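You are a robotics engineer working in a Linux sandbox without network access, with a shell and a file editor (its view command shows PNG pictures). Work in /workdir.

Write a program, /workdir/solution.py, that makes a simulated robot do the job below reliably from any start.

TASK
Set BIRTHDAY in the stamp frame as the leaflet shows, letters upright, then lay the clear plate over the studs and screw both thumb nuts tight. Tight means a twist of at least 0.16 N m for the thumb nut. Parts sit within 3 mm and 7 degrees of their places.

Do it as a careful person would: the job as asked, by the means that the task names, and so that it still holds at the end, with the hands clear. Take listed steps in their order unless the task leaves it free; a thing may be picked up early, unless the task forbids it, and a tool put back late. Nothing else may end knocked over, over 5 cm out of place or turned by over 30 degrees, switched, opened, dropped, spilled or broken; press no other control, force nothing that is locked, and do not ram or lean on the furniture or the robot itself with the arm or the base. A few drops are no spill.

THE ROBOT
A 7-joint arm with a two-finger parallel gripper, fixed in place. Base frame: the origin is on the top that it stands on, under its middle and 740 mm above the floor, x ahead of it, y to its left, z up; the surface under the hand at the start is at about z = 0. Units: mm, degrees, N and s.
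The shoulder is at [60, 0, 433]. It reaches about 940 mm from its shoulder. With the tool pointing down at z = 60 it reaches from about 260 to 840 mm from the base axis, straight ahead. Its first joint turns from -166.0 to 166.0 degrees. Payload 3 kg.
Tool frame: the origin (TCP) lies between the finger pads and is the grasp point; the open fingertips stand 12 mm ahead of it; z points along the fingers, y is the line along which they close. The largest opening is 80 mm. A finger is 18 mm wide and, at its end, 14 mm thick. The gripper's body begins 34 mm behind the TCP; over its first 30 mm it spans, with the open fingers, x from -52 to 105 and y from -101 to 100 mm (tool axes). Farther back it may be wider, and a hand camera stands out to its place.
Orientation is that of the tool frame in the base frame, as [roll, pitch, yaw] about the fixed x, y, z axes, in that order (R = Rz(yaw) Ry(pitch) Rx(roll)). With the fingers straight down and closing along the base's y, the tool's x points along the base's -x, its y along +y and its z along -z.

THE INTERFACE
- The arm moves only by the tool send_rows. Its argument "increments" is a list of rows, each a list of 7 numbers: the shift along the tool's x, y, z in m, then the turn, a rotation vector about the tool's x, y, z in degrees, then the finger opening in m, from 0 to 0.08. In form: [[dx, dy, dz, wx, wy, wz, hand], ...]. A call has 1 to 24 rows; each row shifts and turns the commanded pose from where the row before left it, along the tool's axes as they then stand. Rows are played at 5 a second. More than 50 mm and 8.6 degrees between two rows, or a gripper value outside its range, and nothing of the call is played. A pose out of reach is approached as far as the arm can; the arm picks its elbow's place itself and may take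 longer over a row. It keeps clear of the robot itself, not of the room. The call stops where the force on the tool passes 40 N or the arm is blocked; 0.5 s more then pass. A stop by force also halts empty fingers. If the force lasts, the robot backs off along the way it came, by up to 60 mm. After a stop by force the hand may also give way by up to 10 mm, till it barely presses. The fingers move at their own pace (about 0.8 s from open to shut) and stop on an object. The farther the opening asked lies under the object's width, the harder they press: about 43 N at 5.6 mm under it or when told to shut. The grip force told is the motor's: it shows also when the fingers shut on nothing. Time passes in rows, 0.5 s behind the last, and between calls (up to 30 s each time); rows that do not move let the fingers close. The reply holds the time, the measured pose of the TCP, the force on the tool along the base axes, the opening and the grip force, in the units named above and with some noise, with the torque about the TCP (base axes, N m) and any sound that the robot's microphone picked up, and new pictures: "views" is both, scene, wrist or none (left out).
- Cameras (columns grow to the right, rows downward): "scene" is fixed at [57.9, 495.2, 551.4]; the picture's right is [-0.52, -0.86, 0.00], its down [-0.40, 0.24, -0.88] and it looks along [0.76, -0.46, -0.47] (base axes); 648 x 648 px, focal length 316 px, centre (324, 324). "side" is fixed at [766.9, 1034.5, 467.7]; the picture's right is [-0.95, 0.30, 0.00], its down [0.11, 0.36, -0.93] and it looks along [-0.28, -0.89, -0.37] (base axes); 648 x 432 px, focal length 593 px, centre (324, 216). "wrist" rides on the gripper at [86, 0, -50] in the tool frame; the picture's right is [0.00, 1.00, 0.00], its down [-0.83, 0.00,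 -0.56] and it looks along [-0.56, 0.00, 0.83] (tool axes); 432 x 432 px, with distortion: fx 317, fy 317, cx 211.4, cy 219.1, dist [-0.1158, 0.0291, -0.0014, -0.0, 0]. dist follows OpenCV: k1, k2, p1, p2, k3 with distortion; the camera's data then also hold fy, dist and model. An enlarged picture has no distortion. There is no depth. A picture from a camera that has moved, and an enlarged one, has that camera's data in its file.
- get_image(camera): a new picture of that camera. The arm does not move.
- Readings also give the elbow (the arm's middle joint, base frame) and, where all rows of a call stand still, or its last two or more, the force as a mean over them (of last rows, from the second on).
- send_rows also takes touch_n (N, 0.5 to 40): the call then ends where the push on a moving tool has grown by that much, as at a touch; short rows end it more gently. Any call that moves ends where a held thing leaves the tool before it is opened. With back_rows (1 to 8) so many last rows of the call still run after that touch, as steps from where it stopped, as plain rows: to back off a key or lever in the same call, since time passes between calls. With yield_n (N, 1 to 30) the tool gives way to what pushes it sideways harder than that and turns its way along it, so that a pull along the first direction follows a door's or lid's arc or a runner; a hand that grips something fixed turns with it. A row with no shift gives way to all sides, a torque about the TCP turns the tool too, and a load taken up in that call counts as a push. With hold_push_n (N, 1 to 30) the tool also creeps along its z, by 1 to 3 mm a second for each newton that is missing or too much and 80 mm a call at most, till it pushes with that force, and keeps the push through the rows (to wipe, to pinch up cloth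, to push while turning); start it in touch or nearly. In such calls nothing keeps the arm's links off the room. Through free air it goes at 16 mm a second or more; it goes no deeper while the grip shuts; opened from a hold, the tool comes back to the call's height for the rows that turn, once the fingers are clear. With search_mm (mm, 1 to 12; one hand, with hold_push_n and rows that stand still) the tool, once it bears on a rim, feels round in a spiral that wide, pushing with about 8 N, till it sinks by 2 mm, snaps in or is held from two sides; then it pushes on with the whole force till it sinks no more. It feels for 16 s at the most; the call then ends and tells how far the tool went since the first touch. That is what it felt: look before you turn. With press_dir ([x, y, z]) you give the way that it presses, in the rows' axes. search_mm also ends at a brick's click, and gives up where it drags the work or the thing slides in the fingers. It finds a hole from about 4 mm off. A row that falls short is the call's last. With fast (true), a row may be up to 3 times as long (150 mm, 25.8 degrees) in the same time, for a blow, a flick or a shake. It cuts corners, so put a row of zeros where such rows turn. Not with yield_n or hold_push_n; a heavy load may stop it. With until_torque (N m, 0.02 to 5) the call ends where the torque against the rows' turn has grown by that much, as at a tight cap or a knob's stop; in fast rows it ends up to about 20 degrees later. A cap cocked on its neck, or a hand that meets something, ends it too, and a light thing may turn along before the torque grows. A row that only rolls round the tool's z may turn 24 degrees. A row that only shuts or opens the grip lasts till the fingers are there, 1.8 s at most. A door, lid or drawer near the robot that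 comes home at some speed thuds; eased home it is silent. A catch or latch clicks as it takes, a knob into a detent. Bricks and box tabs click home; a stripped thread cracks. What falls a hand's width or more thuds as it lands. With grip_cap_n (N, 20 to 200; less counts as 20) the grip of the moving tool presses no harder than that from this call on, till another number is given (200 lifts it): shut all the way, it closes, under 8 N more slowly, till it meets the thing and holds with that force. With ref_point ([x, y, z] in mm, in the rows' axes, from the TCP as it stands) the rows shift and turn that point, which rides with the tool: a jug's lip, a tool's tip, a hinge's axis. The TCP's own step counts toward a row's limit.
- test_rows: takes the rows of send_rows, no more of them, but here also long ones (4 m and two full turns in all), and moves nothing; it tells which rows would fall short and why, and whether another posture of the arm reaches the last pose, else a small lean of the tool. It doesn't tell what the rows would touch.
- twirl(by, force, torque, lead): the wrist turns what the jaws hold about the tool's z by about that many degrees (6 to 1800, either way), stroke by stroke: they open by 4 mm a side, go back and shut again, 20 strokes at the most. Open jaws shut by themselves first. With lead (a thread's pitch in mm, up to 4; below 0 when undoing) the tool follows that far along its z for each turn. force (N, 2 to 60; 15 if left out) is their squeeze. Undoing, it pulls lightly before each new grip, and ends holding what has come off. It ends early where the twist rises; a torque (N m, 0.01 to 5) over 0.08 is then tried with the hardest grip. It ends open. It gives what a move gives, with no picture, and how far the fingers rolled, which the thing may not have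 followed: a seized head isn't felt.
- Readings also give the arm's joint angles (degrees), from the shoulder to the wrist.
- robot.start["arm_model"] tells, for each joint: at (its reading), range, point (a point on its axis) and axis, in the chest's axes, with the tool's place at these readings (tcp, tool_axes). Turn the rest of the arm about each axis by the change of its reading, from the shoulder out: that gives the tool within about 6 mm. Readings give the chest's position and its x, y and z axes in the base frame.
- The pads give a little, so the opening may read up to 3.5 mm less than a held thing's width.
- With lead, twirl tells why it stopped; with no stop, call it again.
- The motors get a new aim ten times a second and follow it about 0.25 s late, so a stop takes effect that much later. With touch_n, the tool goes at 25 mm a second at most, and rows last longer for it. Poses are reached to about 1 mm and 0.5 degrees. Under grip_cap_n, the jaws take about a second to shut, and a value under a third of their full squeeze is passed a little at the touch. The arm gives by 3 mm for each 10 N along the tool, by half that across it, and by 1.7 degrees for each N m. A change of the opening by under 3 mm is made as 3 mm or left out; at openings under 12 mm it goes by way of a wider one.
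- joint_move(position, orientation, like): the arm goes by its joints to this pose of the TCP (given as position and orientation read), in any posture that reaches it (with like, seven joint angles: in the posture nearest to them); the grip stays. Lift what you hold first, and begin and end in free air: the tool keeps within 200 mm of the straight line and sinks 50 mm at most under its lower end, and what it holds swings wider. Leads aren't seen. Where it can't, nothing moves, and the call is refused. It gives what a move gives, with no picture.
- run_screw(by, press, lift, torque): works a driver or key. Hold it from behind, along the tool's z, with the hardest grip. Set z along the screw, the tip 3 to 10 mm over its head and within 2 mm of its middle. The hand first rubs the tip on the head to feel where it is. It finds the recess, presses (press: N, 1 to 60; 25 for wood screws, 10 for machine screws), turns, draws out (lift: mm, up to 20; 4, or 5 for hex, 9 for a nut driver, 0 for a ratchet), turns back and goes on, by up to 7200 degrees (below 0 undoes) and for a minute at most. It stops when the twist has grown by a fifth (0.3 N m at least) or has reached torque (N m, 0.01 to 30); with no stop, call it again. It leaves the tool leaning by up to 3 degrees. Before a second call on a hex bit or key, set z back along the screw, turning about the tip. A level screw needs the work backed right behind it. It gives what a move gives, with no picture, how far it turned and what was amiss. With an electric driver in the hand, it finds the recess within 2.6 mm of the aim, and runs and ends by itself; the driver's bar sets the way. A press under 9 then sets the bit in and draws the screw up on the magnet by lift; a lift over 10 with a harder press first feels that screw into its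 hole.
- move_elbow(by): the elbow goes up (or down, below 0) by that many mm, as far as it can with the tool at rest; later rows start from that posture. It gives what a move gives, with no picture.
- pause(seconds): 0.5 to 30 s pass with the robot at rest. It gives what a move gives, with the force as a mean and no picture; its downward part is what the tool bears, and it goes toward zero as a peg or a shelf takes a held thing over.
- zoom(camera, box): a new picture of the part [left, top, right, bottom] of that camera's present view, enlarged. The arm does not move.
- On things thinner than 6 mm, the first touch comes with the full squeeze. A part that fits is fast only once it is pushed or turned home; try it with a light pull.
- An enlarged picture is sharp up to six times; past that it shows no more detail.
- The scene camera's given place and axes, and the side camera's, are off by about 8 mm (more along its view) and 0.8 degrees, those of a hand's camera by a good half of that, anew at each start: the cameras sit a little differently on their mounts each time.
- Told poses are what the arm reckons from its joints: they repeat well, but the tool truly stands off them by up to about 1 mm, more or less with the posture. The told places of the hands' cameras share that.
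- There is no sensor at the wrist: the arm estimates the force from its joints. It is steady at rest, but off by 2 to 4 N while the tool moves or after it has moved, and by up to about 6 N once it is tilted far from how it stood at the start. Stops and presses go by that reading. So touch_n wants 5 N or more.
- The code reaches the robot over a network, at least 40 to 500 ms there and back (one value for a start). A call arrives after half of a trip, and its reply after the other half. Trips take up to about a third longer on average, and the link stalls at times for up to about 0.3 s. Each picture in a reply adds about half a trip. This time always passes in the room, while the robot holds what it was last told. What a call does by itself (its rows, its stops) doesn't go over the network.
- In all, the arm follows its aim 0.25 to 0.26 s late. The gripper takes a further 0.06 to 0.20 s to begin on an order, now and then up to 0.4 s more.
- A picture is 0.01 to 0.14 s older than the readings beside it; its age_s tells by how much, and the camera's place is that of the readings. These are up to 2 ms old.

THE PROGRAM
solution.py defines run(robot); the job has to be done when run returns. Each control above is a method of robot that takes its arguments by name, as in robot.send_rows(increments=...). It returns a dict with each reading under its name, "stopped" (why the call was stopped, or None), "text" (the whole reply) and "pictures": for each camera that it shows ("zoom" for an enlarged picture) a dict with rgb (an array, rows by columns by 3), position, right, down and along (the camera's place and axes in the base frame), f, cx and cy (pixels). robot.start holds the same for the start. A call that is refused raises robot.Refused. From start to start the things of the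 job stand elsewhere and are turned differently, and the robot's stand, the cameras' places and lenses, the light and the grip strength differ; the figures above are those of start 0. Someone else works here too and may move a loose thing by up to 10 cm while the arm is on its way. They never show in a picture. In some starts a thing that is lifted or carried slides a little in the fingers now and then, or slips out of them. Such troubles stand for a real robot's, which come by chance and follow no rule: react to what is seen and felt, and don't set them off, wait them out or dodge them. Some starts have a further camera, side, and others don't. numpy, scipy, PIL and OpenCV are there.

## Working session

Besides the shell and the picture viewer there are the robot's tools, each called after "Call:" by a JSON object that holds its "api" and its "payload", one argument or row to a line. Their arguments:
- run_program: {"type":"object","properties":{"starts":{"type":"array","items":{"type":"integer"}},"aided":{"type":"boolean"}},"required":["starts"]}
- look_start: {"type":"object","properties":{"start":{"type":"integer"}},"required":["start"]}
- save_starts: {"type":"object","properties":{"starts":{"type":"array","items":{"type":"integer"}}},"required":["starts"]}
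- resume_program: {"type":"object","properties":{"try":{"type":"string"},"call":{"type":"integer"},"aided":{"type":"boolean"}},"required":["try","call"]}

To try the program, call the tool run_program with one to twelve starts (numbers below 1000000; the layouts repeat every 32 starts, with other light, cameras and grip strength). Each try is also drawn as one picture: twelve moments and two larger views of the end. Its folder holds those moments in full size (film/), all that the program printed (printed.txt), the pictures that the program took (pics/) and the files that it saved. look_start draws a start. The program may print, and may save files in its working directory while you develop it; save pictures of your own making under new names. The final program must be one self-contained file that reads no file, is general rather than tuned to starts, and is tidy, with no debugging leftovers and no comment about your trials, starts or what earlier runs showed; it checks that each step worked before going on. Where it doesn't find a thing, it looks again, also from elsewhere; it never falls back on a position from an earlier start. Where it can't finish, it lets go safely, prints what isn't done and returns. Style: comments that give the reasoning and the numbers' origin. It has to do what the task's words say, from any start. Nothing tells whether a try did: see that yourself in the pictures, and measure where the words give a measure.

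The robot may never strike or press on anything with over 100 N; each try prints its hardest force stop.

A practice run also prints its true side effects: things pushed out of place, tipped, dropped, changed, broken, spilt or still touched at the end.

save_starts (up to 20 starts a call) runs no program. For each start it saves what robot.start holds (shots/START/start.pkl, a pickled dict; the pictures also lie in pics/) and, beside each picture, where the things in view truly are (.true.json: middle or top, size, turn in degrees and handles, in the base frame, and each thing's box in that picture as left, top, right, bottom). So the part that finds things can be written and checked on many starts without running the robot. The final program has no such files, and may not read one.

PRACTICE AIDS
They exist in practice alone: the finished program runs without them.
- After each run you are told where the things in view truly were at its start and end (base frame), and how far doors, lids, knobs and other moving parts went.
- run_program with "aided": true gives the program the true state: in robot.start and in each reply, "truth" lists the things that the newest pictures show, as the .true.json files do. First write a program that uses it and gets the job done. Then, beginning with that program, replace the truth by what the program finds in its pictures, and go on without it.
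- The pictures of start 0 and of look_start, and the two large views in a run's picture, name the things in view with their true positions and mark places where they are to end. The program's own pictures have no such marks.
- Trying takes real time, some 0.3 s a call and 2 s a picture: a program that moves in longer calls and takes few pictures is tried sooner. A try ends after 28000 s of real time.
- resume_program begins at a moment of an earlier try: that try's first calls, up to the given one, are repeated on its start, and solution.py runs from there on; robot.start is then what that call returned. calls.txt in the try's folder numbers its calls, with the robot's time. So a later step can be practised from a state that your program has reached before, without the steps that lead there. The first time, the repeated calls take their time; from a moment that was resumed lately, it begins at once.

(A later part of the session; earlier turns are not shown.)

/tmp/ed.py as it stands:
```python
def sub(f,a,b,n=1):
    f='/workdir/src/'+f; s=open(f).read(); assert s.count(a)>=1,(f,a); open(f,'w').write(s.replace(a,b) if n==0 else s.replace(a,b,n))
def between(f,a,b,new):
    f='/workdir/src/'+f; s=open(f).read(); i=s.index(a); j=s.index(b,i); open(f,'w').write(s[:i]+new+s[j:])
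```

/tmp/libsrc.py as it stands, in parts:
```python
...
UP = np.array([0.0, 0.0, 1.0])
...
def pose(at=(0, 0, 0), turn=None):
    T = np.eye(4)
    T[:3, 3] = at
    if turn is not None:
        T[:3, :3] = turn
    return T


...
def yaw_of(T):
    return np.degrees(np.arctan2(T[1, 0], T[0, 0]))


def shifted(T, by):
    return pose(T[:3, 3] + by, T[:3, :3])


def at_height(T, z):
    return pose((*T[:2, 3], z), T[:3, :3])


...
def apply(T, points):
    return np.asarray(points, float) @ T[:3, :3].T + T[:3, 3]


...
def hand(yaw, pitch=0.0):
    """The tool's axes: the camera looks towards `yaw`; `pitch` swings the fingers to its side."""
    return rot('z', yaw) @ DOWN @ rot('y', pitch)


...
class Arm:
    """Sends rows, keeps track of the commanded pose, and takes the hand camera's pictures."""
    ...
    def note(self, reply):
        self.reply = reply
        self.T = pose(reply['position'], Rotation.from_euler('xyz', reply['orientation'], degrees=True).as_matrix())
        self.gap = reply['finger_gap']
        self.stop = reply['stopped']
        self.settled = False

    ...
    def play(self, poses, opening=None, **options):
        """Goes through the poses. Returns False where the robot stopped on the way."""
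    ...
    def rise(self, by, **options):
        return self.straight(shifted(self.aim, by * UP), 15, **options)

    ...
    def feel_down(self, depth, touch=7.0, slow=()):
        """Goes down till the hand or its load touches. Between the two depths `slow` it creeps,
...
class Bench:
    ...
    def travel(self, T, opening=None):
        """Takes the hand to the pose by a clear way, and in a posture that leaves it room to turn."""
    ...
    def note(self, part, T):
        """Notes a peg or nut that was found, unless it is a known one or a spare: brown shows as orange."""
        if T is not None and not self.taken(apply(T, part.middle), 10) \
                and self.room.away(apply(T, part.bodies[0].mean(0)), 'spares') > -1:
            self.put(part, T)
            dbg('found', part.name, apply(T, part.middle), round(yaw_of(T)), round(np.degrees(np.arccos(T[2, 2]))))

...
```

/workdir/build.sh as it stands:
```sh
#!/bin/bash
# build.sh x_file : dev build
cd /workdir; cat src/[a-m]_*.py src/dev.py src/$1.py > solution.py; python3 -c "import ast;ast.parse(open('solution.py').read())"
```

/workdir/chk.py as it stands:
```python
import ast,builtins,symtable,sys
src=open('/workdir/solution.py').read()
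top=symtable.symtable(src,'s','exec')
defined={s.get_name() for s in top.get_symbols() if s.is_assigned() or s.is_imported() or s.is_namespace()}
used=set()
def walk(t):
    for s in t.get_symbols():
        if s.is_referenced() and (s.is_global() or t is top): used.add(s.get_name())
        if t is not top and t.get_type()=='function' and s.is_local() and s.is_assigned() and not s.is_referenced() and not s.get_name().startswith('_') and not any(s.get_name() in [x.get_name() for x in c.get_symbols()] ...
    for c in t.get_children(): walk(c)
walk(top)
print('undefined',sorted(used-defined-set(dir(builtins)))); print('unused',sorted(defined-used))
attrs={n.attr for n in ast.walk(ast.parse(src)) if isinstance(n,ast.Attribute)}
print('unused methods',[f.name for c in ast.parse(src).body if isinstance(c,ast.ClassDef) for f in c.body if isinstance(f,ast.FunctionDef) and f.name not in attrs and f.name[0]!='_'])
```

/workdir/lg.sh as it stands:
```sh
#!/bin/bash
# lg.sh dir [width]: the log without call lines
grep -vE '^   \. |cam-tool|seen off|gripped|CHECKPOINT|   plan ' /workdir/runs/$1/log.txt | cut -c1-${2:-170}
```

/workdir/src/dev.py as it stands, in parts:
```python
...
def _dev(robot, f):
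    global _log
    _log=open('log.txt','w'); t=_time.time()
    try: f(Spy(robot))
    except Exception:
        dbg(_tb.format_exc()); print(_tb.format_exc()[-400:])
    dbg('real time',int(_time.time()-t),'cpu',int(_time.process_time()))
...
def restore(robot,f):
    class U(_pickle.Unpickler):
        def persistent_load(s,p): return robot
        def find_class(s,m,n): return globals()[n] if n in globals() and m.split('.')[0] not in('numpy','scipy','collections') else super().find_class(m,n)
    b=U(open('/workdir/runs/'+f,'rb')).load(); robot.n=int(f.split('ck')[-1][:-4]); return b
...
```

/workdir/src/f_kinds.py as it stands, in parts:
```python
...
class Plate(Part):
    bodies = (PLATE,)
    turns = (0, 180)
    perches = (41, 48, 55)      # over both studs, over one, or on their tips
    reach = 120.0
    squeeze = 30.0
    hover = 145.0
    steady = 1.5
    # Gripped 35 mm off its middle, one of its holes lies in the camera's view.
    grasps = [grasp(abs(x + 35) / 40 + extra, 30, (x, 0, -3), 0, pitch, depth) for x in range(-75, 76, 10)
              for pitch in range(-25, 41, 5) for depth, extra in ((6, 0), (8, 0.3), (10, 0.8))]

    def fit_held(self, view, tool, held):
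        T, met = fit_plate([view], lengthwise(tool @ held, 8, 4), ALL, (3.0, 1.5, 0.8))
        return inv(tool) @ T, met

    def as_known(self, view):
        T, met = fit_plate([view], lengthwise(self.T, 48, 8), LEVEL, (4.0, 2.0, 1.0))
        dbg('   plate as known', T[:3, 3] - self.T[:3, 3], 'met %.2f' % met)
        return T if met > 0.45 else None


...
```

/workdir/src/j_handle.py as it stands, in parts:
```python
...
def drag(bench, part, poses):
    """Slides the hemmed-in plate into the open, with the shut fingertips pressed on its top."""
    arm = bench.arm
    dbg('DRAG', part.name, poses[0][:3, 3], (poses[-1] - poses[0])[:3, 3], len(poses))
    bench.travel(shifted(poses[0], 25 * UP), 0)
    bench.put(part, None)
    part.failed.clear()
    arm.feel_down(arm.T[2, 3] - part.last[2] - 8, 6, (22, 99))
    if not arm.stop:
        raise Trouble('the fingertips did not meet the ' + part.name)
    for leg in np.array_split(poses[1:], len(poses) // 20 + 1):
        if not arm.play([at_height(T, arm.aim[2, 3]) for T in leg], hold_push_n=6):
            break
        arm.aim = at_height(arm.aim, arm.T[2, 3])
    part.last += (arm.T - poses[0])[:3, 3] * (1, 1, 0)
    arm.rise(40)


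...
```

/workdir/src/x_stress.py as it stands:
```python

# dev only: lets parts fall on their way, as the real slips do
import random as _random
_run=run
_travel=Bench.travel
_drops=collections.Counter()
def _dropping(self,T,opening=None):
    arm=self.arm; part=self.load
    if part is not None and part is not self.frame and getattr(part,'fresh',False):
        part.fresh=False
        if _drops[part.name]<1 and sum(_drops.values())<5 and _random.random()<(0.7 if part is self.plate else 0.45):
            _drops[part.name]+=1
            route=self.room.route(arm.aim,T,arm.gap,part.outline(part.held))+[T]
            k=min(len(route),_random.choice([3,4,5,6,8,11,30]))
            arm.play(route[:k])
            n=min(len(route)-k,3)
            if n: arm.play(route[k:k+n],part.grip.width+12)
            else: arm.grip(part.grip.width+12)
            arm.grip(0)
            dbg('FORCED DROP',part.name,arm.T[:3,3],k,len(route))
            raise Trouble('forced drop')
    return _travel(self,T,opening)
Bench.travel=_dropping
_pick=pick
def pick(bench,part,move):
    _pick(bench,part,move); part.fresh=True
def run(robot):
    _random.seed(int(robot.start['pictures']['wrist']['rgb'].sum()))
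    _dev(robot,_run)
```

View /workdir/pics/pl2.png

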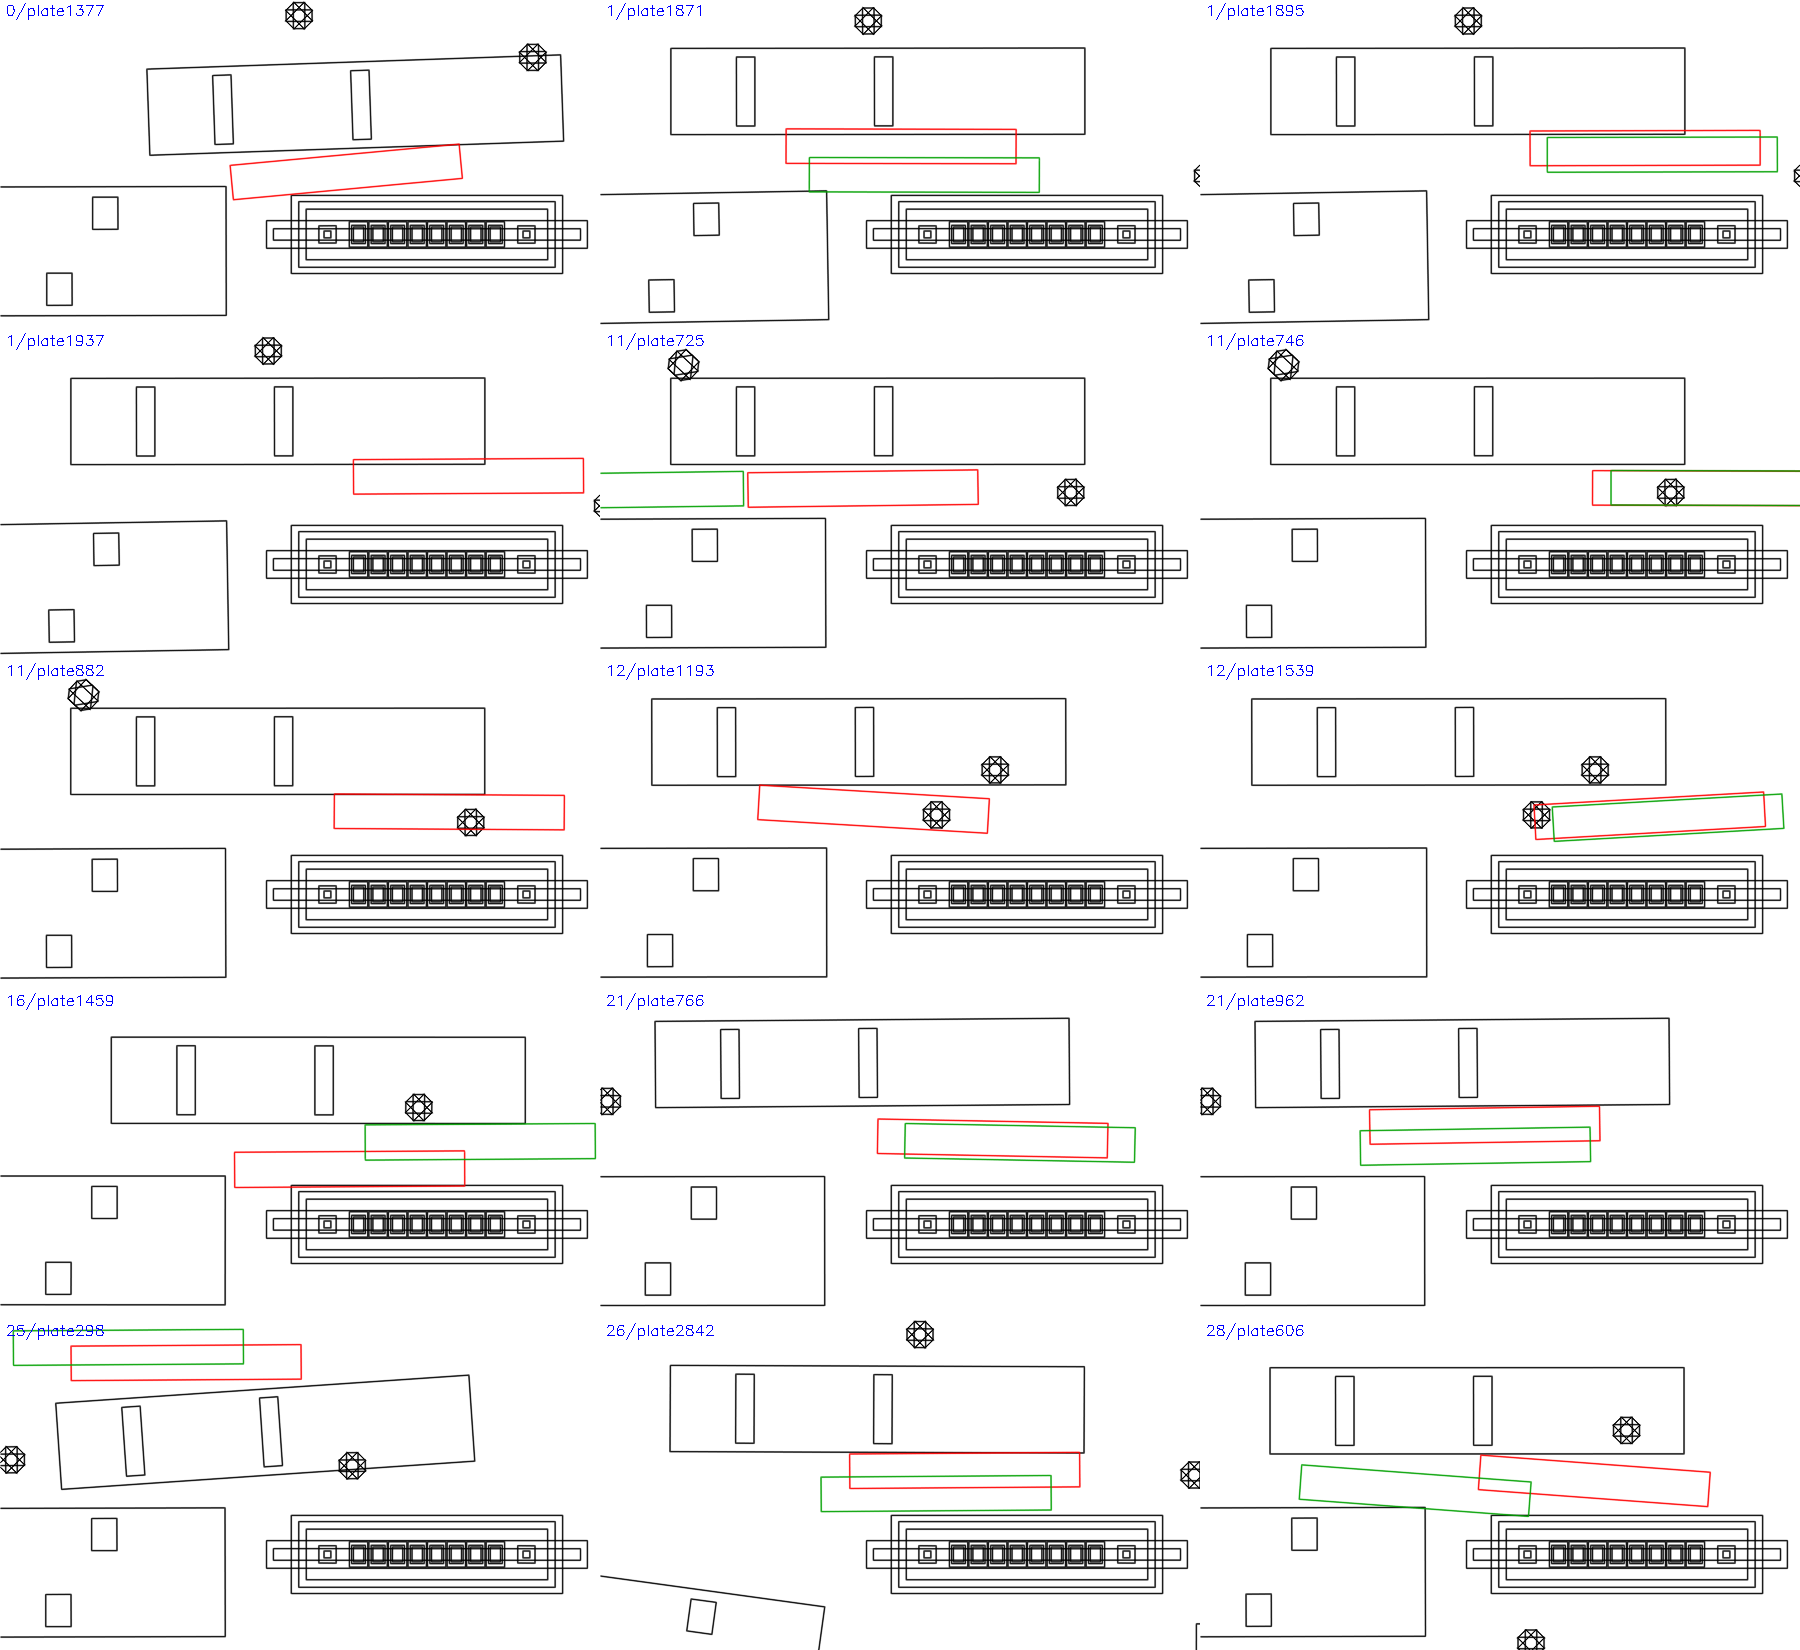

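```bash
cd /workdir; PYTHONPATH=/tmp:$PYTHONPATH python - <<'E'
from ed import *
sub('f_kinds.py','for x in range(-75, 76, 10)','for x in range(-85, 86, 10)')
E
cat > src/x_t.py <<'E'

def _t(robot):
    arm=Arm(robot)
    b=bench_of0(robot)
    arm=b.arm; arm.note(robot.start); arm.aim=arm.T
    # shut fingertips on the bare table in front of the holder, then towards the holder
    A=pose(apply(at_height(b.home,0),(0,-80,12)),hand(yaw_of(b.home)+180))
    b.travel(shifted(A,25*UP),0); arm.feel_down(30,6,(22,99))
    try:
        ok=arm.play([at_height(shifted(A,s*b.home[:3,1]),arm.aim[2,3]) for s in range(4,60,4)],hold_push_n=6,touch_n=12)
        print(ok,arm.reply['text'][:900])
    except robot.Refused as e: print('refused',e)
    arm.rise(60)
def bench_of0(robot):
    b=restore(robot,'036_start0/ck89.pkl'); robot.n=0; return b
def run(robot): _dev(robot,_t)
E
./build.sh x_t
```

```text
(no output)
```

Call:
{"api": "run_program", "payload": {
  "starts": [0]
}}

```text
start 0: the program ran to its end; ended at 9 s after 4 calls; force stops 0; side effects: none; picture: runs/037_start0/film.png
truly, at the start (base frame, mm): teal letter peg middle [847.0, 283.0, 17.0], turned 136.0 degrees; red letter peg middle [853.0, 228.0, 17.0], turned -176.0 degrees; pink letter peg middle [674.0, 459.0, 17.0], turned 179.0 degrees; green letter peg middle [790.0, 189.0, 17.0], turned -31.0 degrees; purple letter peg middle [727.0, 193.0, 17.0], turned 21.0 degrees; yellow letter peg middle [475.0, 306.0, 17.0], turned -20.0 degrees; orange letter peg middle [495.0, 351.0, 17.0], turned -50.0 degrees; blue letter peg middle [530.0, 421.0, 17.0], turned -137.0 degrees; clear clamp plate middle [606.0, 88.0, 21.0], turned -133.0 degrees; thumb nut middle [488.0,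 -91.0, 16.0], turned -128.0 degrees; thumb nut middle [657.0, 27.0, 7.0], turned 111.0 degrees; birthday stamp leaflet middle [772.0, -41.0, 133.0], turned -135.0 degrees; green brush head middle [320.0, -225.0, 34.0], turned 45.0 degrees; clamp board middle [568.0, 48.0, 9.0], turned -133.0 degrees; stamp frame middle [444.0, 83.0, 34.0], turned -135.0 degrees; red brush head middle [286.0, -258.0, 34.0], turned 45.0 degrees
truly, at the end (base frame, mm): teal letter peg middle [847.0, 283.0, 17.0], turned 136.0 degrees; red letter peg middle [853.0, 228.0, 17.0], turned -176.0 degrees; pink letter peg middle [674.0, 459.0, 17.0], turned 179.0 degrees; green letter peg middle [790.0, 189.0, 17.0], turned -31.0 degrees; purple letter peg middle [727.0, 193.0, 17.0], turned 21.0 degrees; yellow letter peg middle [475.0, 306.0, 17.0], turned -20.0 degrees; orange letter peg middle [495.0, 351.0, 17.0], turned -50.0 degrees; blue letter peg middle [530.0, 421.0, 17.0], turned -137.0 degrees; clear clamp plate middle [606.0, 88.0, 21.0], turned -133.0 degrees; thumb nut middle [488.0, -91.0, 16.0], turned -128.0 degrees; thumb nut middle [657.0, 27.0, 7.0], turned 111.0 degrees; stamp frame middle [444.0, 83.0, 34.0], turned -135.0 degrees; clamp board middle [568.0, 48.0, 9.0], turned -133.0 degrees; letter rack middle [631.0, 292.0, 9.0], turned -135.0 degrees; grey letter peg middle [654.0, 268.0, 23.0], turned -135.0 degrees; brown letter peg middle [636.0, 343.0, 23.0], turned -135.0 degrees
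False clock: 7.3
position: [390.9, 135.9, 12.4]
orientation: [179.9, 0.0, -134.5]
wrist_force: [2.0, 0.7, -0.4]
moment: [0.04, 0.29, 0.01]
finger_gap: 0.0
finger_force: 33.3
joint angles: [26.6, 43.0, -10.6, 148.2, -34.5, -12.9, 7.1]
elbow: [313.1, 109.1, 609.1]
joints allow a turn about the tool's z of: [230.0, -270.0]
chest position: [-0.0, 0.0, 433.0]
chest axes: [[1.0, -0.0001, 0.0], [0.0001, 1.0, 0.0], [0.0, 0.0, 1.0]]
stopped in row 3: the force on the tool changed by as much as was asked; the commanded pose now lies on the row's line, as far along as the tool got
```

```bash
cd /workdir; PYTHONPATH=/tmp:$PYTHONPATH python - <<'E'
from ed import *
sub('j_handle.py','for T in leg], hold_push_n=6):','for T in leg], hold_push_n=6, touch_n=18):')
sub('x_stress.py','sum(_drops.values())<5 and _random.random()<(0.7 if part is self.plate else 0.45)','(part is self.plate or sum(_drops.values())<4 and _random.random()<0.3)')
sub('x_stress.py','[3,4,5,6,8,11,30]','[3,4,5,6,7,8,11,30]')
E
python chk.py | grep -v 'unused local'; ./build.sh x_stress
```

```text
undefined []
unused ['PLATE_HOLE', 'SOCKET_SIZE', 'auto_restore', 'run']
unused methods []
```

Call:
{"api": "run_program", "payload": {
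  "starts": [58,60,33,32,36,62,63,44,52,57,43,53],
  "aided": true
}}

```text
start 58: the program ran to its end; ended at 1014 s after 584 calls; force stops 0; side effects: none; picture: runs/038_start58/film.png
truly, at the start (base frame, mm): teal letter peg middle [357.0, 719.0, 17.0], turned 87.0 degrees; red letter peg middle [40.0, 578.0, 17.0], turned -87.0 degrees; pink letter peg middle [267.0, 687.0, 17.0], turned -11.0 degrees; green letter peg middle [242.0, 773.0, 17.0], turned -86.0 degrees; purple letter peg middle [240.0, 645.0, 17.0], turned -116.0 degrees; yellow letter peg middle [64.0, 324.0, 17.0], turned -99.0 degrees; orange letter peg middle [277.0, 286.0, 17.0], turned 146.0 degrees; blue letter peg middle [426.0, 757.0, 17.0], turned 107.0 degrees; clear clamp plate middle [330.0, 558.0, 21.0], turned -90.0 degrees; thumb nut middle [395.0, 466.0, 7.0], turned 171.0 degrees; thumb nut middle [274.0, 228.0, 7.0], turned 36.0 degrees; stamp frame middle [205.0, 373.0, 34.0], turned -90.0 degrees; grey letter peg middle [150.0, 655.0, 23.0], turned -98.0 degrees; letter rack middle [117.0, 659.0, 9.0], turned -98.0 degrees; brown letter peg middle [89.0, 703.0, 23.0], turned -98.0 degrees; clamp board middle [330.0, 503.0, 9.0], turned -90.0 degrees
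truly, at the end (base frame, mm): teal letter peg middle [205.0, 364.0, 25.0], turned -89.0 degrees; red letter peg middle [205.0, 431.0, 25.0], turned -90.0 degrees; pink letter peg middle [205.0, 313.0, 25.0], turned -89.0 degrees; green letter peg middle [205.0, 380.0, 25.0], turned -90.0 degrees; purple letter peg middle [206.0, 329.0, 25.0], turned -90.0 degrees; yellow letter peg middle [205.0, 398.0, 25.0], turned -89.0 degrees; orange letter peg middle [206.0, 415.0, 25.0], turned -90.0 degrees; blue letter peg middle [205.0, 346.0, 25.0], turned -90.0 degrees; clear clamp plate middle [205.0, 372.0, 44.0], turned -90.0 degrees; thumb nut middle [395.0, 466.0, 7.0], turned 171.0 degrees; thumb nut middle [274.0, 228.0, 7.0], turned 36.0 degrees; stamp frame middle [205.0, 372.0, 34.0], turned -90.0 degrees; clamp board middle [330.0, 503.0, 9.0], turned -90.0 degrees; birthday stamp leaflet middle [521.0, 470.0, 133.0], turned -90.0 degrees; grey letter peg middle [150.0, 655.0, 23.0], turned -98.0 degrees; letter rack middle [117.0, 659.0, 9.0], turned -98.0 degrees
Not done: lay the plate, tighten both nuts. The reason: the plate cannot be gripped where it is.

start 60: the program ran to its end; ended at 1396 s after 831 calls; force stops 0; side effects: none; picture: runs/038_start60/film.png
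truly, at the start (base frame, mm): teal letter peg middle [434.0, -47.0, 17.0], turned -31.0 degrees; red letter peg middle [492.0, -42.0, 17.0], turned -169.0 degrees; pink letter peg middle [352.0, 167.0, 17.0], turned 83.0 degrees; green letter peg middle [462.0, -123.0, 17.0], turned 59.0 degrees; purple letter peg middle [624.0, -69.0, 17.0], turned 111.0 degrees; yellow letter peg middle [435.0, 235.0, 17.0], turned -145.0 degrees; orange letter peg middle [557.0, 165.0, 17.0], turned 107.0 degrees; blue letter peg middle [874.0, 208.0, 17.0], turned -70.0 degrees; clear clamp plate middle [593.0, 230.0, 21.0], turned 0.0 degrees; thumb nut middle [777.0, 213.0, 16.0], turned -114.0 degrees; thumb nut middle [693.0, 28.0, 7.0], turned -179.0 degrees; brown letter peg middle [458.0, 57.0, 23.0], turned 0.0 degrees
truly, at the end (base frame, mm): teal letter peg middle [786.0, 105.0, 25.0], turned 0.0 degrees; red letter peg middle [718.0, 105.0, 25.0], turned 0.0 degrees; pink letter peg middle [837.0, 105.0, 25.0], turned -1.0 degrees; green letter peg middle [769.0, 105.0, 25.0], turned 0.0 degrees; purple letter peg middle [820.0, 105.0, 25.0], turned 0.0 degrees; yellow letter peg middle [752.0, 105.0, 25.0], turned 0.0 degrees; orange letter peg middle [735.0, 105.0, 25.0], turned 0.0 degrees; blue letter peg middle [802.0, 105.0, 25.0], turned 0.0 degrees; clear clamp plate middle [778.0, 105.0, 44.0], turned 180.0 degrees; thumb nut middle [863.0, 104.0, 54.0], turned -88.0 degrees; thumb nut middle [691.0, 105.0, 54.0], turned 113.0 degrees; stamp frame middle [777.0, 105.0, 34.0], turned 0.0 degrees; green brush head middle [1083.0, 235.0, 34.0], turned 180.0 degrees; brush stand middle [1118.0, 105.0, 20.0], turned 0.0 degrees; clamp board middle [648.0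, 230.0, 9.0], turned 0.0 degrees; red brush head middle [1130.0, 235.0, 34.0], turned 180.0 degrees
The first nut is tight: the pads slipped on it at about 0.29 N m.
The second nut is tight: the pads slipped on it at about 0.27 N m.
BIRTHDAY is set, the plate is on and both nuts are tight.

start 33: the program ran to its end; ended at 744 s after 447 calls; force stops 0; side effects: none; picture: runs/038_start33/film.png
truly, at the start (base frame, mm): teal letter peg middle [675.0, 315.0, 17.0], turned 36.0 degrees; red letter peg middle [398.0, 333.0, 17.0], turned -150.0 degrees; pink letter peg middle [696.0, 289.0, 17.0], turned -148.0 degrees; green letter peg middle [456.0, 514.0, 17.0], turned -23.0 degrees; purple letter peg middle [594.0, 455.0, 17.0], turned -68.0 degrees; yellow letter peg middle [397.0, 245.0, 17.0], turned 101.0 degrees; orange letter peg middle [612.0, 246.0, 17.0], turned -64.0 degrees; blue letter peg middle [444.0, 435.0, 17.0], turned 157.0 degrees; clear clamp plate middle [592.0, 125.0, 21.0], turned -135.0 degrees; thumb nut middle [298.0, -64.0, 7.0], turned 59.0 degrees; thumb nut middle [602.0, 49.0, 7.0], turned -76.0 degrees; green brush head middle [249.0, -225.0, 34.0], turned 45.0 degrees; red brush head middle [216.0, -258.0, 34.0], turned 45.0 degrees; water brush leaflet middle [284.0, -450.0, 133.0], turned -135.0 degrees; birthday stamp leaflet middle [717.0, -22.0, 133.0], turned -136.0 degrees; stamp frame middle [373.0, 83.0, 34.0], turned -135.0 degrees
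truly, at the end (base frame, mm): teal letter peg middle [460.0, 413.0, 8.0], turned 45.0 degrees; red letter peg middle [398.0, 333.0, 17.0], turned -150.0 degrees; pink letter peg middle [330.0, 41.0, 25.0], turned -135.0 degrees; green letter peg middle [456.0, 514.0, 17.0], turned -23.0 degrees; purple letter peg middle [343.0, 53.0, 25.0], turned -135.0 degrees; yellow letter peg middle [397.0, 245.0, 17.0], turned 101.0 degrees; orange letter peg middle [612.0, 246.0, 17.0], turned -64.0 degrees; blue letter peg middle [355.0, 65.0, 25.0], turned -135.0 degrees; clear clamp plate middle [592.0, 125.0, 21.0], turned -135.0 degrees; thumb nut middle [298.0, -64.0, 7.0], turned 59.0 degrees; thumb nut middle [602.0, 49.0, 7.0], turned -76.0 degrees; brown letter peg middle [560.0, 345.0, 23.0], turned -134.0 degrees; letter rack middle [556.0, 294.0, 9.0], turned -134.0 degrees; grey letter peg middle [580.0, 271.0, 23.0], turned -134.0 degrees; stamp frame middle [373.0, 83.0, 34.0], turned -135.0 degrees; clamp board middle [553.0, 87.0, 9.0], turned -135.0 degrees
Not done: set the word, lay the plate, tighten both nuts. The reason: the peg H cannot be gripped where it is.

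start 32: the program ran to its end; ended at 1865 s after 1175 calls; force stops 0; side effects: none; picture: runs/038_start32/film.png
truly, at the start (base frame, mm): teal letter peg middle [847.0, 283.0, 17.0], turned 136.0 degrees; red letter peg middle [853.0, 228.0, 17.0], turned -176.0 degrees; pink letter peg middle [674.0, 459.0, 17.0], turned 179.0 degrees; green letter peg middle [790.0, 189.0, 17.0], turned -31.0 degrees; purple letter peg middle [727.0, 193.0, 17.0], turned 21.0 degrees; yellow letter peg middle [475.0, 306.0, 17.0], turned -20.0 degrees; orange letter peg middle [495.0, 351.0, 17.0], turned -50.0 degrees; blue letter peg middle [530.0, 421.0, 17.0], turned -137.0 degrees; clear clamp plate middle [606.0, 88.0, 21.0], turned -133.0 degrees; thumb nut middle [488.0, -91.0, 16.0], turned -128.0 degrees; thumb nut middle [657.0, 27.0, 7.0], turned 111.0 degrees; green brush head middle [320.0, -225.0, 34.0], turned 45.0 degrees; red brush head middle [286.0, -258.0, 34.0], turned 45.0 degrees; blue brush head middle [253.0, -291.0, 34.0], turned 45.0 degrees; water brush leaflet middle [354.0, -450.0, 133.0], turned -135.0 degrees; brush stand middle [203.0, -157.0, 20.0], turned -135.0 degrees
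truly, at the end (base frame, mm): teal letter peg middle [438.0, 77.0, 25.0], turned -135.0 degrees; red letter peg middle [486.0, 125.0, 25.0], turned -135.0 degrees; pink letter peg middle [401.0, 41.0, 25.0], turned -135.0 degrees; green letter peg middle [450.0, 89.0, 25.0], turned -135.0 degrees; purple letter peg middle [413.0, 53.0, 25.0], turned -135.0 degrees; yellow letter peg middle [462.0, 101.0, 25.0], turned -135.0 degrees; orange letter peg middle [474.0, 113.0, 25.0], turned -135.0 degrees; blue letter peg middle [426.0, 65.0, 25.0], turned -135.0 degrees; clear clamp plate middle [444.0, 83.0, 44.0], turned -136.0 degrees; thumb nut middle [505.0, 144.0, 54.0], turned 149.0 degrees; thumb nut middle [383.0, 23.0, 54.0], turned 151.0 degrees; stamp frame middle [444.0, 83.0, 34.0], turned -135.0 degrees; clamp board middle [568.0, 48.0, 9.0], turned -133.0 degrees; grey letter peg middle [654.0, 268.0, 23.0], turned -135.0 degrees; letter rack middle [631.0, 292.0, 9.0], turned -135.0 degrees; brown letter peg middle [636.0, 343.0, 23.0], turned -135.0 degrees
The first nut is tight: the pads slipped on it at about 0.25 N m.
The second nut is tight: the pads slipped on it at about 0.25 N m.
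BIRTHDAY is set, the plate is on and both nuts are tight.

start 36: the program ran to its end; ended at 1200 s after 772 calls; force stops 0; side effects: none; picture: runs/038_start36/film.png
truly, at the start (base frame, mm): teal letter peg middle [459.0, 142.0, 17.0], turned 123.0 degrees; red letter peg middle [321.0, 422.0, 17.0], turned 58.0 degrees; pink letter peg middle [408.0, 244.0, 17.0], turned -176.0 degrees; green letter peg middle [306.0, 101.0, 17.0], turned -9.0 degrees; purple letter peg middle [425.0, 207.0, 17.0], turned -54.0 degrees; yellow letter peg middle [490.0, 369.0, 17.0], turned -159.0 degrees; orange letter peg middle [344.0, 142.0, 17.0], turned 156.0 degrees; blue letter peg middle [133.0, 264.0, 17.0], turned -43.0 degrees; clear clamp plate middle [257.0, 478.0, 21.0], turned 44.0 degrees; thumb nut middle [415.0, 625.0, 16.0], turned 147.0 degrees; thumb nut middle [382.0, 652.0, 16.0], turned -150.0 degrees; grey letter peg middle [265.0, 297.0, 23.0], turned 45.0 degrees; letter rack middle [288.0, 274.0, 9.0], turned 45.0 degrees; brown letter peg middle [283.0, 222.0, 23.0], turned 45.0 degrees; clamp board middle [296.0, 517.0, 9.0], turned 44.0 degrees; stamp frame middle [475.0, 483.0, 34.0], turned 45.0 degrees
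truly, at the end (base frame, mm): teal letter peg middle [482.0, 489.0, 25.0], turned 45.0 degrees; red letter peg middle [433.0, 441.0, 25.0], turned 45.0 degrees; pink letter peg middle [518.0, 524.0, 25.0], turned 45.0 degrees; green letter peg middle [470.0, 477.0, 25.0], turned 45.0 degrees; purple letter peg middle [506.0, 513.0, 25.0], turned 45.0 degrees; yellow letter peg middle [457.0, 465.0, 25.0], turned 45.0 degrees; orange letter peg middle [445.0, 453.0, 25.0], turned 45.0 degrees; blue letter peg middle [494.0, 501.0, 25.0], turned 45.0 degrees; clear clamp plate middle [476.0, 484.0, 44.0], turned 45.0 degrees; thumb nut middle [415.0, 422.0, 54.0], turned -174.0 degrees; thumb nut middle [537.0, 543.0, 54.0], turned 108.0 degrees; stamp frame middle [476.0, 483.0, 34.0], turned 45.0 degrees; brush stand middle [716.0, 723.0, 20.0], turned 45.0 degrees; clamp board middle [296.0, 517.0, 9.0], turned 44.0 degrees; birthday stamp leaflet middle [187.0, 648.0, 133.0], turned 45.0 degrees; grey letter peg middle [265.0, 297.0, 23.0], turned 45.0 degrees
The first nut is tight: the pads slipped on it at about 0.28 N m.
The second nut is tight: the pads slipped on it at about 0.27 N m.
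BIRTHDAY is set, the plate is on and both nuts are tight.

start 62: the program ran to its end; ended at 906 s after 502 calls; force stops 0; side effects: none; picture: runs/038_start62/film.png
truly, at the start (base frame, mm): teal letter peg middle [303.0, 752.0, 17.0], turned 67.0 degrees; red letter peg middle [14.0, 409.0, 17.0], turned -143.0 degrees; pink letter peg middle [400.0, 678.0, 17.0], turned -122.0 degrees; green letter peg middle [115.0, 486.0, 17.0], turned -24.0 degrees; purple letter peg middle [314.0, 689.0, 17.0], turned 45.0 degrees; yellow letter peg middle [38.0, 677.0, 17.0], turned 173.0 degrees; orange letter peg middle [23.0, 615.0, 17.0], turned -64.0 degrees; blue letter peg middle [255.0, 301.0, 17.0], turned -1.0 degrees; clear clamp plate middle [330.0, 508.0, 21.0], turned -90.0 degrees; thumb nut middle [385.0, 371.0, 7.0], turned 159.0 degrees; thumb nut middle [370.0, 180.0, 7.0], turned -137.0 degrees; birthday stamp leaflet middle [519.0, 355.0, 133.0], turned -91.0 degrees; clamp board middle [330.0, 453.0, 9.0], turned -90.0 degrees; stamp frame middle [205.0, 323.0, 34.0], turned -90.0 degrees; green brush head middle [335.0, 17.0, 34.0], turned 90.0 degrees; red brush head middle [335.0, -30.0, 34.0], turned 90.0 degrees
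truly, at the end (base frame, mm): teal letter peg middle [205.0, 314.0, 25.0], turned -90.0 degrees; red letter peg middle [205.0, 381.0, 25.0], turned -90.0 degrees; pink letter peg middle [205.0, 263.0, 25.0], turned -90.0 degrees; green letter peg middle [205.0, 330.0, 25.0], turned -90.0 degrees; purple letter peg middle [206.0, 280.0, 25.0], turned -90.0 degrees; yellow letter peg middle [205.0, 347.0, 25.0], turned -90.0 degrees; orange letter peg middle [205.0, 364.0, 25.0], turned -90.0 degrees; blue letter peg middle [205.0, 297.0, 25.0], turned -90.0 degrees; clear clamp plate middle [206.0, 322.0, 44.0], turned -90.0 degrees; thumb nut middle [385.0, 371.0, 7.0], turned 159.0 degrees; thumb nut middle [370.0, 180.0, 7.0], turned -137.0 degrees; stamp frame middle [205.0, 322.0, 34.0], turned -90.0 degrees; clamp board middle [330.0, 453.0, 9.0], turned -90.0 degrees; grey letter peg middle [223.0, 603.0, 23.0], turned -90.0 degrees; letter rack middle [190.0, 603.0, 9.0], turned -90.0 degrees; brown letter peg middle [157.0, 643.0, 23.0], turned -90.0 degrees
Not done: lay the plate, tighten both nuts. The reason: the plate cannot be gripped where it is.

start 63: the program ran to its end; ended at 1059 s after 528 calls; force stops 0; side effects: none; picture: runs/038_start63/film.png
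truly, at the start (base frame, mm): teal letter peg middle [156.0, 703.0, 17.0], turned -111.0 degrees; red letter peg middle [101.0, 362.0, 17.0], turned 43.0 degrees; pink letter peg middle [203.0, 693.0, 17.0], turned -48.0 degrees; green letter peg middle [53.0, 377.0, 17.0], turned -136.0 degrees; purple letter peg middle [409.0, 648.0, 17.0], turned 124.0 degrees; yellow letter peg middle [171.0, 402.0, 17.0], turned 123.0 degrees; orange letter peg middle [98.0, 636.0, 17.0], turned -143.0 degrees; blue letter peg middle [308.0, 408.0, 17.0], turned 120.0 degrees; clear clamp plate middle [385.0, 464.0, 21.0], turned -90.0 degrees; thumb nut middle [172.0, 306.0, 7.0], turned 9.0 degrees; thumb nut middle [351.0, 189.0, 7.0], turned 147.0 degrees; birthday stamp leaflet middle [542.0, 418.0, 133.0], turned -89.0 degrees; clamp board middle [385.0, 409.0, 9.0], turned -90.0 degrees; stamp frame middle [255.0, 273.0, 34.0], turned -90.0 degrees; grey letter peg middle [273.0, 553.0, 23.0], turned -90.0 degrees
truly, at the end (base frame, mm): teal letter peg middle [255.0, 263.0, 25.0], turned -90.0 degrees; red letter peg middle [254.0, 331.0, 25.0], turned -91.0 degrees; pink letter peg middle [254.0, 212.0, 25.0], turned -90.0 degrees; green letter peg middle [254.0, 280.0, 25.0], turned -90.0 degrees; purple letter peg middle [254.0, 229.0, 25.0], turned -90.0 degrees; yellow letter peg middle [254.0, 297.0, 25.0], turned -90.0 degrees; orange letter peg middle [255.0, 314.0, 25.0], turned -90.0 degrees; blue letter peg middle [254.0, 247.0, 25.0], turned -90.0 degrees; clear clamp plate middle [254.0, 272.0, 44.0], turned -91.0 degrees; thumb nut middle [172.0, 306.0, 7.0], turned 9.0 degrees; thumb nut middle [351.0, 189.0, 7.0], turned 147.0 degrees; stamp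 frame middle [255.0, 272.0, 34.0], turned -90.0 degrees; clamp board middle [385.0, 409.0, 9.0], turned -90.0 degrees; birthday stamp leaflet middle [543.0, 418.0, 133.0], turned -89.0 degrees; grey letter peg middle [273.0, 553.0, 23.0], turned -90.0 degrees; letter rack middle [240.0, 553.0, 9.0], turned -90.0 degrees
Not done: lay the plate, tighten both nuts. The reason: the plate cannot be gripped where it is.

start 44: the program ran to its end; ended at 1687 s after 975 calls; force stops 0; side effects: none; picture: runs/038_start44/film.png
truly, at the start (base frame, mm): teal letter peg middle [382.0, -387.0, 17.0], turned -108.0 degrees; red letter peg middle [427.0, -354.0, 17.0], turned -161.0 degrees; pink letter peg middle [257.0, -241.0, 17.0], turned -109.0 degrees; green letter peg middle [60.0, -664.0, 17.0], turned 113.0 degrees; purple letter peg middle [216.0, -306.0, 17.0], turned -145.0 degrees; yellow letter peg middle [262.0, -341.0, 17.0], turned 129.0 degrees; orange letter peg middle [107.0, -190.0, 17.0], turned 24.0 degrees; blue letter peg middle [71.0, -435.0, 17.0], turned 80.0 degrees; clear clamp plate middle [61.0, -540.0, 21.0], turned 135.0 degrees; thumb nut middle [-44.0, -399.0, 16.0], turned -4.0 degrees; thumb nut middle [19.0, -407.0, 7.0], turned -146.0 degrees; birthday stamp leaflet middle [-162.0, -536.0, 133.0], turned 134.0 degrees; clamp board middle [22.0, -501.0, 9.0], turned 135.0 degrees; stamp frame middle [12.0, -302.0, 34.0], turned 135.0 degrees; grey letter peg middle [198.0, -513.0, 23.0], turned 135.0 degrees; letter rack middle [221.0, -490.0, 9.0], turned 135.0 degrees
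truly, at the end (base frame, mm): teal letter peg middle [6.0, -297.0, 25.0], turned 136.0 degrees; red letter peg middle [54.0, -345.0, 25.0], turned 136.0 degrees; pink letter peg middle [-30.0, -261.0, 25.0], turned 136.0 degrees; green letter peg middle [18.0, -309.0, 25.0], turned 135.0 degrees; purple letter peg middle [-18.0, -273.0, 25.0], turned 136.0 degrees; yellow letter peg middle [30.0, -321.0, 25.0], turned 135.0 degrees; orange letter peg middle [42.0, -333.0, 25.0], turned 135.0 degrees; blue letter peg middle [-6.0, -285.0, 25.0], turned 136.0 degrees; clear clamp plate middle [13.0, -303.0, 44.0], turned -45.0 degrees; thumb nut middle [73.0, -363.0, 54.0], turned -112.0 degrees; thumb nut middle [-48.0, -242.0, 54.0], turned -108.0 degrees; stamp frame middle [12.0, -303.0, 34.0], turned 135.0 degrees; clamp board middle [22.0, -501.0, 9.0], turned 135.0 degrees; grey letter peg middle [198.0, -513.0, 23.0], turned 135.0 degrees; letter rack middle [221.0, -490.0, 9.0], turned 135.0 degrees; brown letter peg middle [273.0, -495.0, 23.0], turned 135.0 degrees
The first nut is tight: the pads slipped on it at about 0.27 N m.
The second nut is tight: the pads slipped on it at about 0.25 N m.
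BIRTHDAY is set, the plate is on and both nuts are tight.

start 52: the program ran to its end; ended at 1672 s after 1050 calls; force stops 0; side effects: none; picture: runs/038_start52/film.png
truly, at the start (base frame, mm): teal letter peg middle [239.0, 738.0, 17.0], turned -55.0 degrees; red letter peg middle [303.0, 450.0, 17.0], turned -117.0 degrees; pink letter peg middle [135.0, 698.0, 17.0], turned -83.0 degrees; green letter peg middle [68.0, 565.0, 17.0], turned -25.0 degrees; purple letter peg middle [150.0, 657.0, 17.0], turned 175.0 degrees; yellow letter peg middle [325.0, 728.0, 17.0], turned 130.0 degrees; orange letter peg middle [34.0, 460.0, 17.0], turned 129.0 degrees; blue letter peg middle [106.0, 306.0, 17.0], turned -100.0 degrees; clear clamp plate middle [380.0, 508.0, 21.0], turned -90.0 degrees; thumb nut middle [191.0, 352.0, 7.0], turned -119.0 degrees; thumb nut middle [442.0, 533.0, 7.0], turned 175.0 degrees; stamp frame middle [255.0, 323.0, 34.0], turned -90.0 degrees; brown letter peg middle [207.0, 643.0, 23.0], turned -90.0 degrees; letter rack middle [240.0, 603.0, 9.0], turned -90.0 degrees; grey letter peg middle [273.0, 603.0, 23.0], turned -90.0 degrees
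truly, at the end (base frame, mm): teal letter peg middle [255.0, 314.0, 25.0], turned -88.0 degrees; red letter peg middle [256.0, 382.0, 25.0], turned -90.0 degrees; pink letter peg middle [255.0, 263.0, 25.0], turned -90.0 degrees; green letter peg middle [256.0, 331.0, 25.0], turned -90.0 degrees; purple letter peg middle [255.0, 280.0, 25.0], turned -91.0 degrees; yellow letter peg middle [256.0, 348.0, 25.0], turned -91.0 degrees; orange letter peg middle [256.0, 365.0, 25.0], turned -90.0 degrees; blue letter peg middle [255.0, 297.0, 25.0], turned -88.0 degrees; clear clamp plate middle [256.0, 322.0, 44.0], turned -90.0 degrees; thumb nut middle [255.0, 236.0, 54.0], turned -81.0 degrees; thumb nut middle [255.0, 408.0, 54.0], turned -126.0 degrees; stamp frame middle [255.0, 322.0, 34.0], turned -90.0 degrees; clamp board middle [380.0, 453.0, 9.0], turned -90.0 degrees; grey letter peg middle [273.0, 603.0, 23.0], turned -90.0 degrees; letter rack middle [240.0, 603.0, 9.0], turned -90.0 degrees; brown letter peg middle [207.0, 643.0, 23.0], turned -90.0 degrees
The first nut is tight: the pads slipped on it at about 0.23 N m.
The second nut is tight: the pads slipped on it at about 0.23 N m.
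BIRTHDAY is set, the plate is on and both nuts are tight.

start 57: the program ran to its end; ended at 1037 s after 496 calls; force stops 0; side effects: none; picture: runs/038_start57/film.png
truly, at the start (base frame, mm): teal letter peg middle [382.0, 232.0, 17.0], turned 122.0 degrees; red letter peg middle [418.0, 194.0, 17.0], turned -87.0 degrees; pink letter peg middle [509.0, 343.0, 17.0], turned 97.0 degrees; green letter peg middle [487.0, 447.0, 17.0], turned -177.0 degrees; purple letter peg middle [472.0, 319.0, 17.0], turned 149.0 degrees; yellow letter peg middle [51.0, 367.0, 17.0], turned -111.0 degrees; orange letter peg middle [554.0, 307.0, 17.0], turned -3.0 degrees; blue letter peg middle [516.0, 699.0, 17.0], turned -70.0 degrees; clear clamp plate middle [265.0, 488.0, 21.0], turned 49.0 degrees; thumb nut middle [161.0, 357.0, 7.0], turned 90.0 degrees; thumb nut middle [375.0, 562.0, 16.0], turned -16.0 degrees; brown letter peg middle [283.0, 293.0, 23.0], turned 45.0 degrees; grey letter peg middle [265.0, 368.0, 23.0], turned 45.0 degrees; letter rack middle [288.0, 345.0, 9.0], turned 45.0 degrees; clamp board middle [301.0, 530.0, 9.0], turned 49.0 degrees; stamp frame middle [475.0, 553.0, 34.0], turned 45.0 degrees
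truly, at the end (base frame, mm): teal letter peg middle [481.0, 559.0, 25.0], turned 45.0 degrees; red letter peg middle [433.0, 511.0, 25.0], turned 45.0 degrees; pink letter peg middle [509.0, 343.0, 17.0], turned 97.0 degrees; green letter peg middle [469.0, 547.0, 25.0], turned 45.0 degrees; purple letter peg middle [472.0, 319.0, 17.0], turned 149.0 degrees; yellow letter peg middle [457.0, 535.0, 25.0], turned 45.0 degrees; orange letter peg middle [445.0, 523.0, 25.0], turned 45.0 degrees; blue letter peg middle [498.0, 746.0, 8.0], turned 123.0 degrees; clear clamp plate middle [265.0, 488.0, 21.0], turned 49.0 degrees; thumb nut middle [161.0, 357.0, 7.0], turned 90.0 degrees; thumb nut middle [375.0, 562.0, 16.0], turned -16.0 degrees; stamp frame middle [475.0, 553.0, 34.0], turned 45.0 degrees; green brush head middle [599.0, 861.0, 34.0], turned -135.0 degrees; birthday stamp leaflet middle [213.0, 700.0, 133.0], turned 43.0 degrees; red brush head middle [633.0, 895.0, 34.0], turned -135.0 degrees; brush stand middle [716.0, 794.0, 20.0], turned 45.0 degrees
Not done: set the word, lay the plate, tighten both nuts. The reason: the peg D cannot be gripped where it is.

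start 43: the program ran to its end; ended at 1043 s after 507 calls; force stops 0; side effects: none; picture: runs/038_start43/film.png
truly, at the start (base frame, mm): teal letter peg middle [250.0, 108.0, 17.0], turned 122.0 degrees; red letter peg middle [252.0, 16.0, 17.0], turned -116.0 degrees; pink letter peg middle [443.0, -14.0, 17.0], turned 0.0 degrees; green letter peg middle [660.0, -55.0, 17.0], turned -110.0 degrees; purple letter peg middle [346.0, -4.0, 17.0], turned 40.0 degrees; yellow letter peg middle [584.0, -71.0, 17.0], turned 63.0 degrees; orange letter peg middle [281.0, 180.0, 17.0], turned 73.0 degrees; blue letter peg middle [529.0, 19.0, 17.0], turned -28.0 degrees; clear clamp plate middle [493.0, 230.0, 21.0], turned 0.0 degrees; thumb nut middle [381.0, 280.0, 10.0], turned 64.0 degrees; thumb nut middle [716.0, 167.0, 7.0], turned -129.0 degrees; birthday stamp leaflet middle [560.0, 416.0, 133.0], turned -3.0 degrees; clamp board middle [548.0, 230.0, 9.0], turned 0.0 degrees; grey letter peg middle [398.0, 123.0, 23.0], turned 0.0 degrees
truly, at the end (base frame, mm): teal letter peg middle [686.0, 104.0, 25.0], turned -1.0 degrees; red letter peg middle [618.0, 105.0, 25.0], turned 0.0 degrees; pink letter peg middle [736.0, 105.0, 25.0], turned -1.0 degrees; green letter peg middle [669.0, 105.0, 25.0], turned 0.0 degrees; purple letter peg middle [719.0, 105.0, 25.0], turned 0.0 degrees; yellow letter peg middle [651.0, 105.0, 25.0], turned 0.0 degrees; orange letter peg middle [635.0, 105.0, 25.0], turned 0.0 degrees; blue letter peg middle [702.0, 105.0, 25.0], turned 0.0 degrees; clear clamp plate middle [601.0, 170.0, 3.0], turned 4.0 degrees; thumb nut middle [381.0, 280.0, 10.0], turned 64.0 degrees; thumb nut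 middle [717.0, 167.0, 7.0], turned -130.0 degrees; clamp board middle [548.0, 230.0, 9.0], turned 0.0 degrees; grey letter peg middle [397.0, 123.0, 23.0], turned 0.0 degrees; letter rack middle [397.0, 90.0, 9.0], turned 0.0 degrees; stamp frame middle [677.0, 105.0, 34.0], turned 0.0 degrees; brown letter peg middle [357.0, 57.0, 23.0], turned 0.0 degrees
Not done: lay the plate, tighten both nuts. The reason: the fingers met something 8 mm short of the plate.

start 53: the program ran to its end; ended at 1308 s after 715 calls; force stops 0; side effects: none; picture: runs/038_start53/film.png
truly, at the start (base frame, mm): teal letter peg middle [682.0, 303.0, 17.0], turned -11.0 degrees; red letter peg middle [560.0, 210.0, 10.0], turned 17.0 degrees; pink letter peg middle [587.0, 565.0, 17.0], turned -166.0 degrees; green letter peg middle [507.0, 506.0, 17.0], turned 176.0 degrees; purple letter peg middle [543.0, 413.0, 17.0], turned 65.0 degrees; yellow letter peg middle [759.0, 435.0, 17.0], turned -57.0 degrees; orange letter peg middle [363.0, 294.0, 17.0], turned -3.0 degrees; blue letter peg middle [470.0, 309.0, 17.0], turned 176.0 degrees; clear clamp plate middle [682.0, 195.0, 21.0], turned -134.0 degrees; thumb nut middle [776.0, 337.0, 7.0], turned 51.0 degrees; thumb nut middle [428.0, -66.0, 7.0], turned 102.0 degrees; stamp frame middle [444.0, 154.0, 34.0], turned -135.0 degrees; brown letter peg middle [636.0, 414.0, 23.0], turned -135.0 degrees; grey letter peg middle [654.0, 339.0, 23.0], turned -135.0 degrees; letter rack middle [631.0, 362.0, 9.0], turned -135.0 degrees; clamp board middle [644.0, 156.0, 9.0], turned -134.0 degrees
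truly, at the end (base frame, mm): teal letter peg middle [438.0, 148.0, 25.0], turned -135.0 degrees; red letter peg middle [486.0, 196.0, 25.0], turned -135.0 degrees; pink letter peg middle [402.0, 112.0, 25.0], turned -135.0 degrees; green letter peg middle [449.0, 160.0, 25.0], turned -135.0 degrees; purple letter peg middle [414.0, 124.0, 25.0], turned -135.0 degrees; yellow letter peg middle [462.0, 173.0, 25.0], turned -134.0 degrees; orange letter peg middle [474.0, 184.0, 25.0], turned -135.0 degrees; blue letter peg middle [426.0, 136.0, 25.0], turned -135.0 degrees; clear clamp plate middle [466.0, 156.0, 41.0], turned -135.0 degrees; thumb nut middle [776.0, 337.0, 7.0], turned 51.0 degrees; thumb nut middle [428.0, -66.0, 7.0], turned 102.0 degrees; stamp frame middle [444.0, 154.0, 34.0], turned -135.0 degrees; clamp board middle [644.0, 156.0, 9.0], turned -134.0 degrees; grey letter peg middle [654.0, 339.0, 23.0], turned -135.0 degrees; letter rack middle [631.0, 362.0, 9.0], turned -135.0 degrees; brown letter peg middle [636.0, 414.0, 23.0], turned -135.0 degrees
Not done: lay the plate, tighten both nuts. The reason: the plate cannot be gripped where it is.
```

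```bash
cd /workdir; for s in 58 63 43 53; do echo == $s; ./lg.sh 038_start$s 190 | sed -n '/lay the plate/,$p' | head -32; done
```

```text
== 58
== 63
== 43
== 53
```

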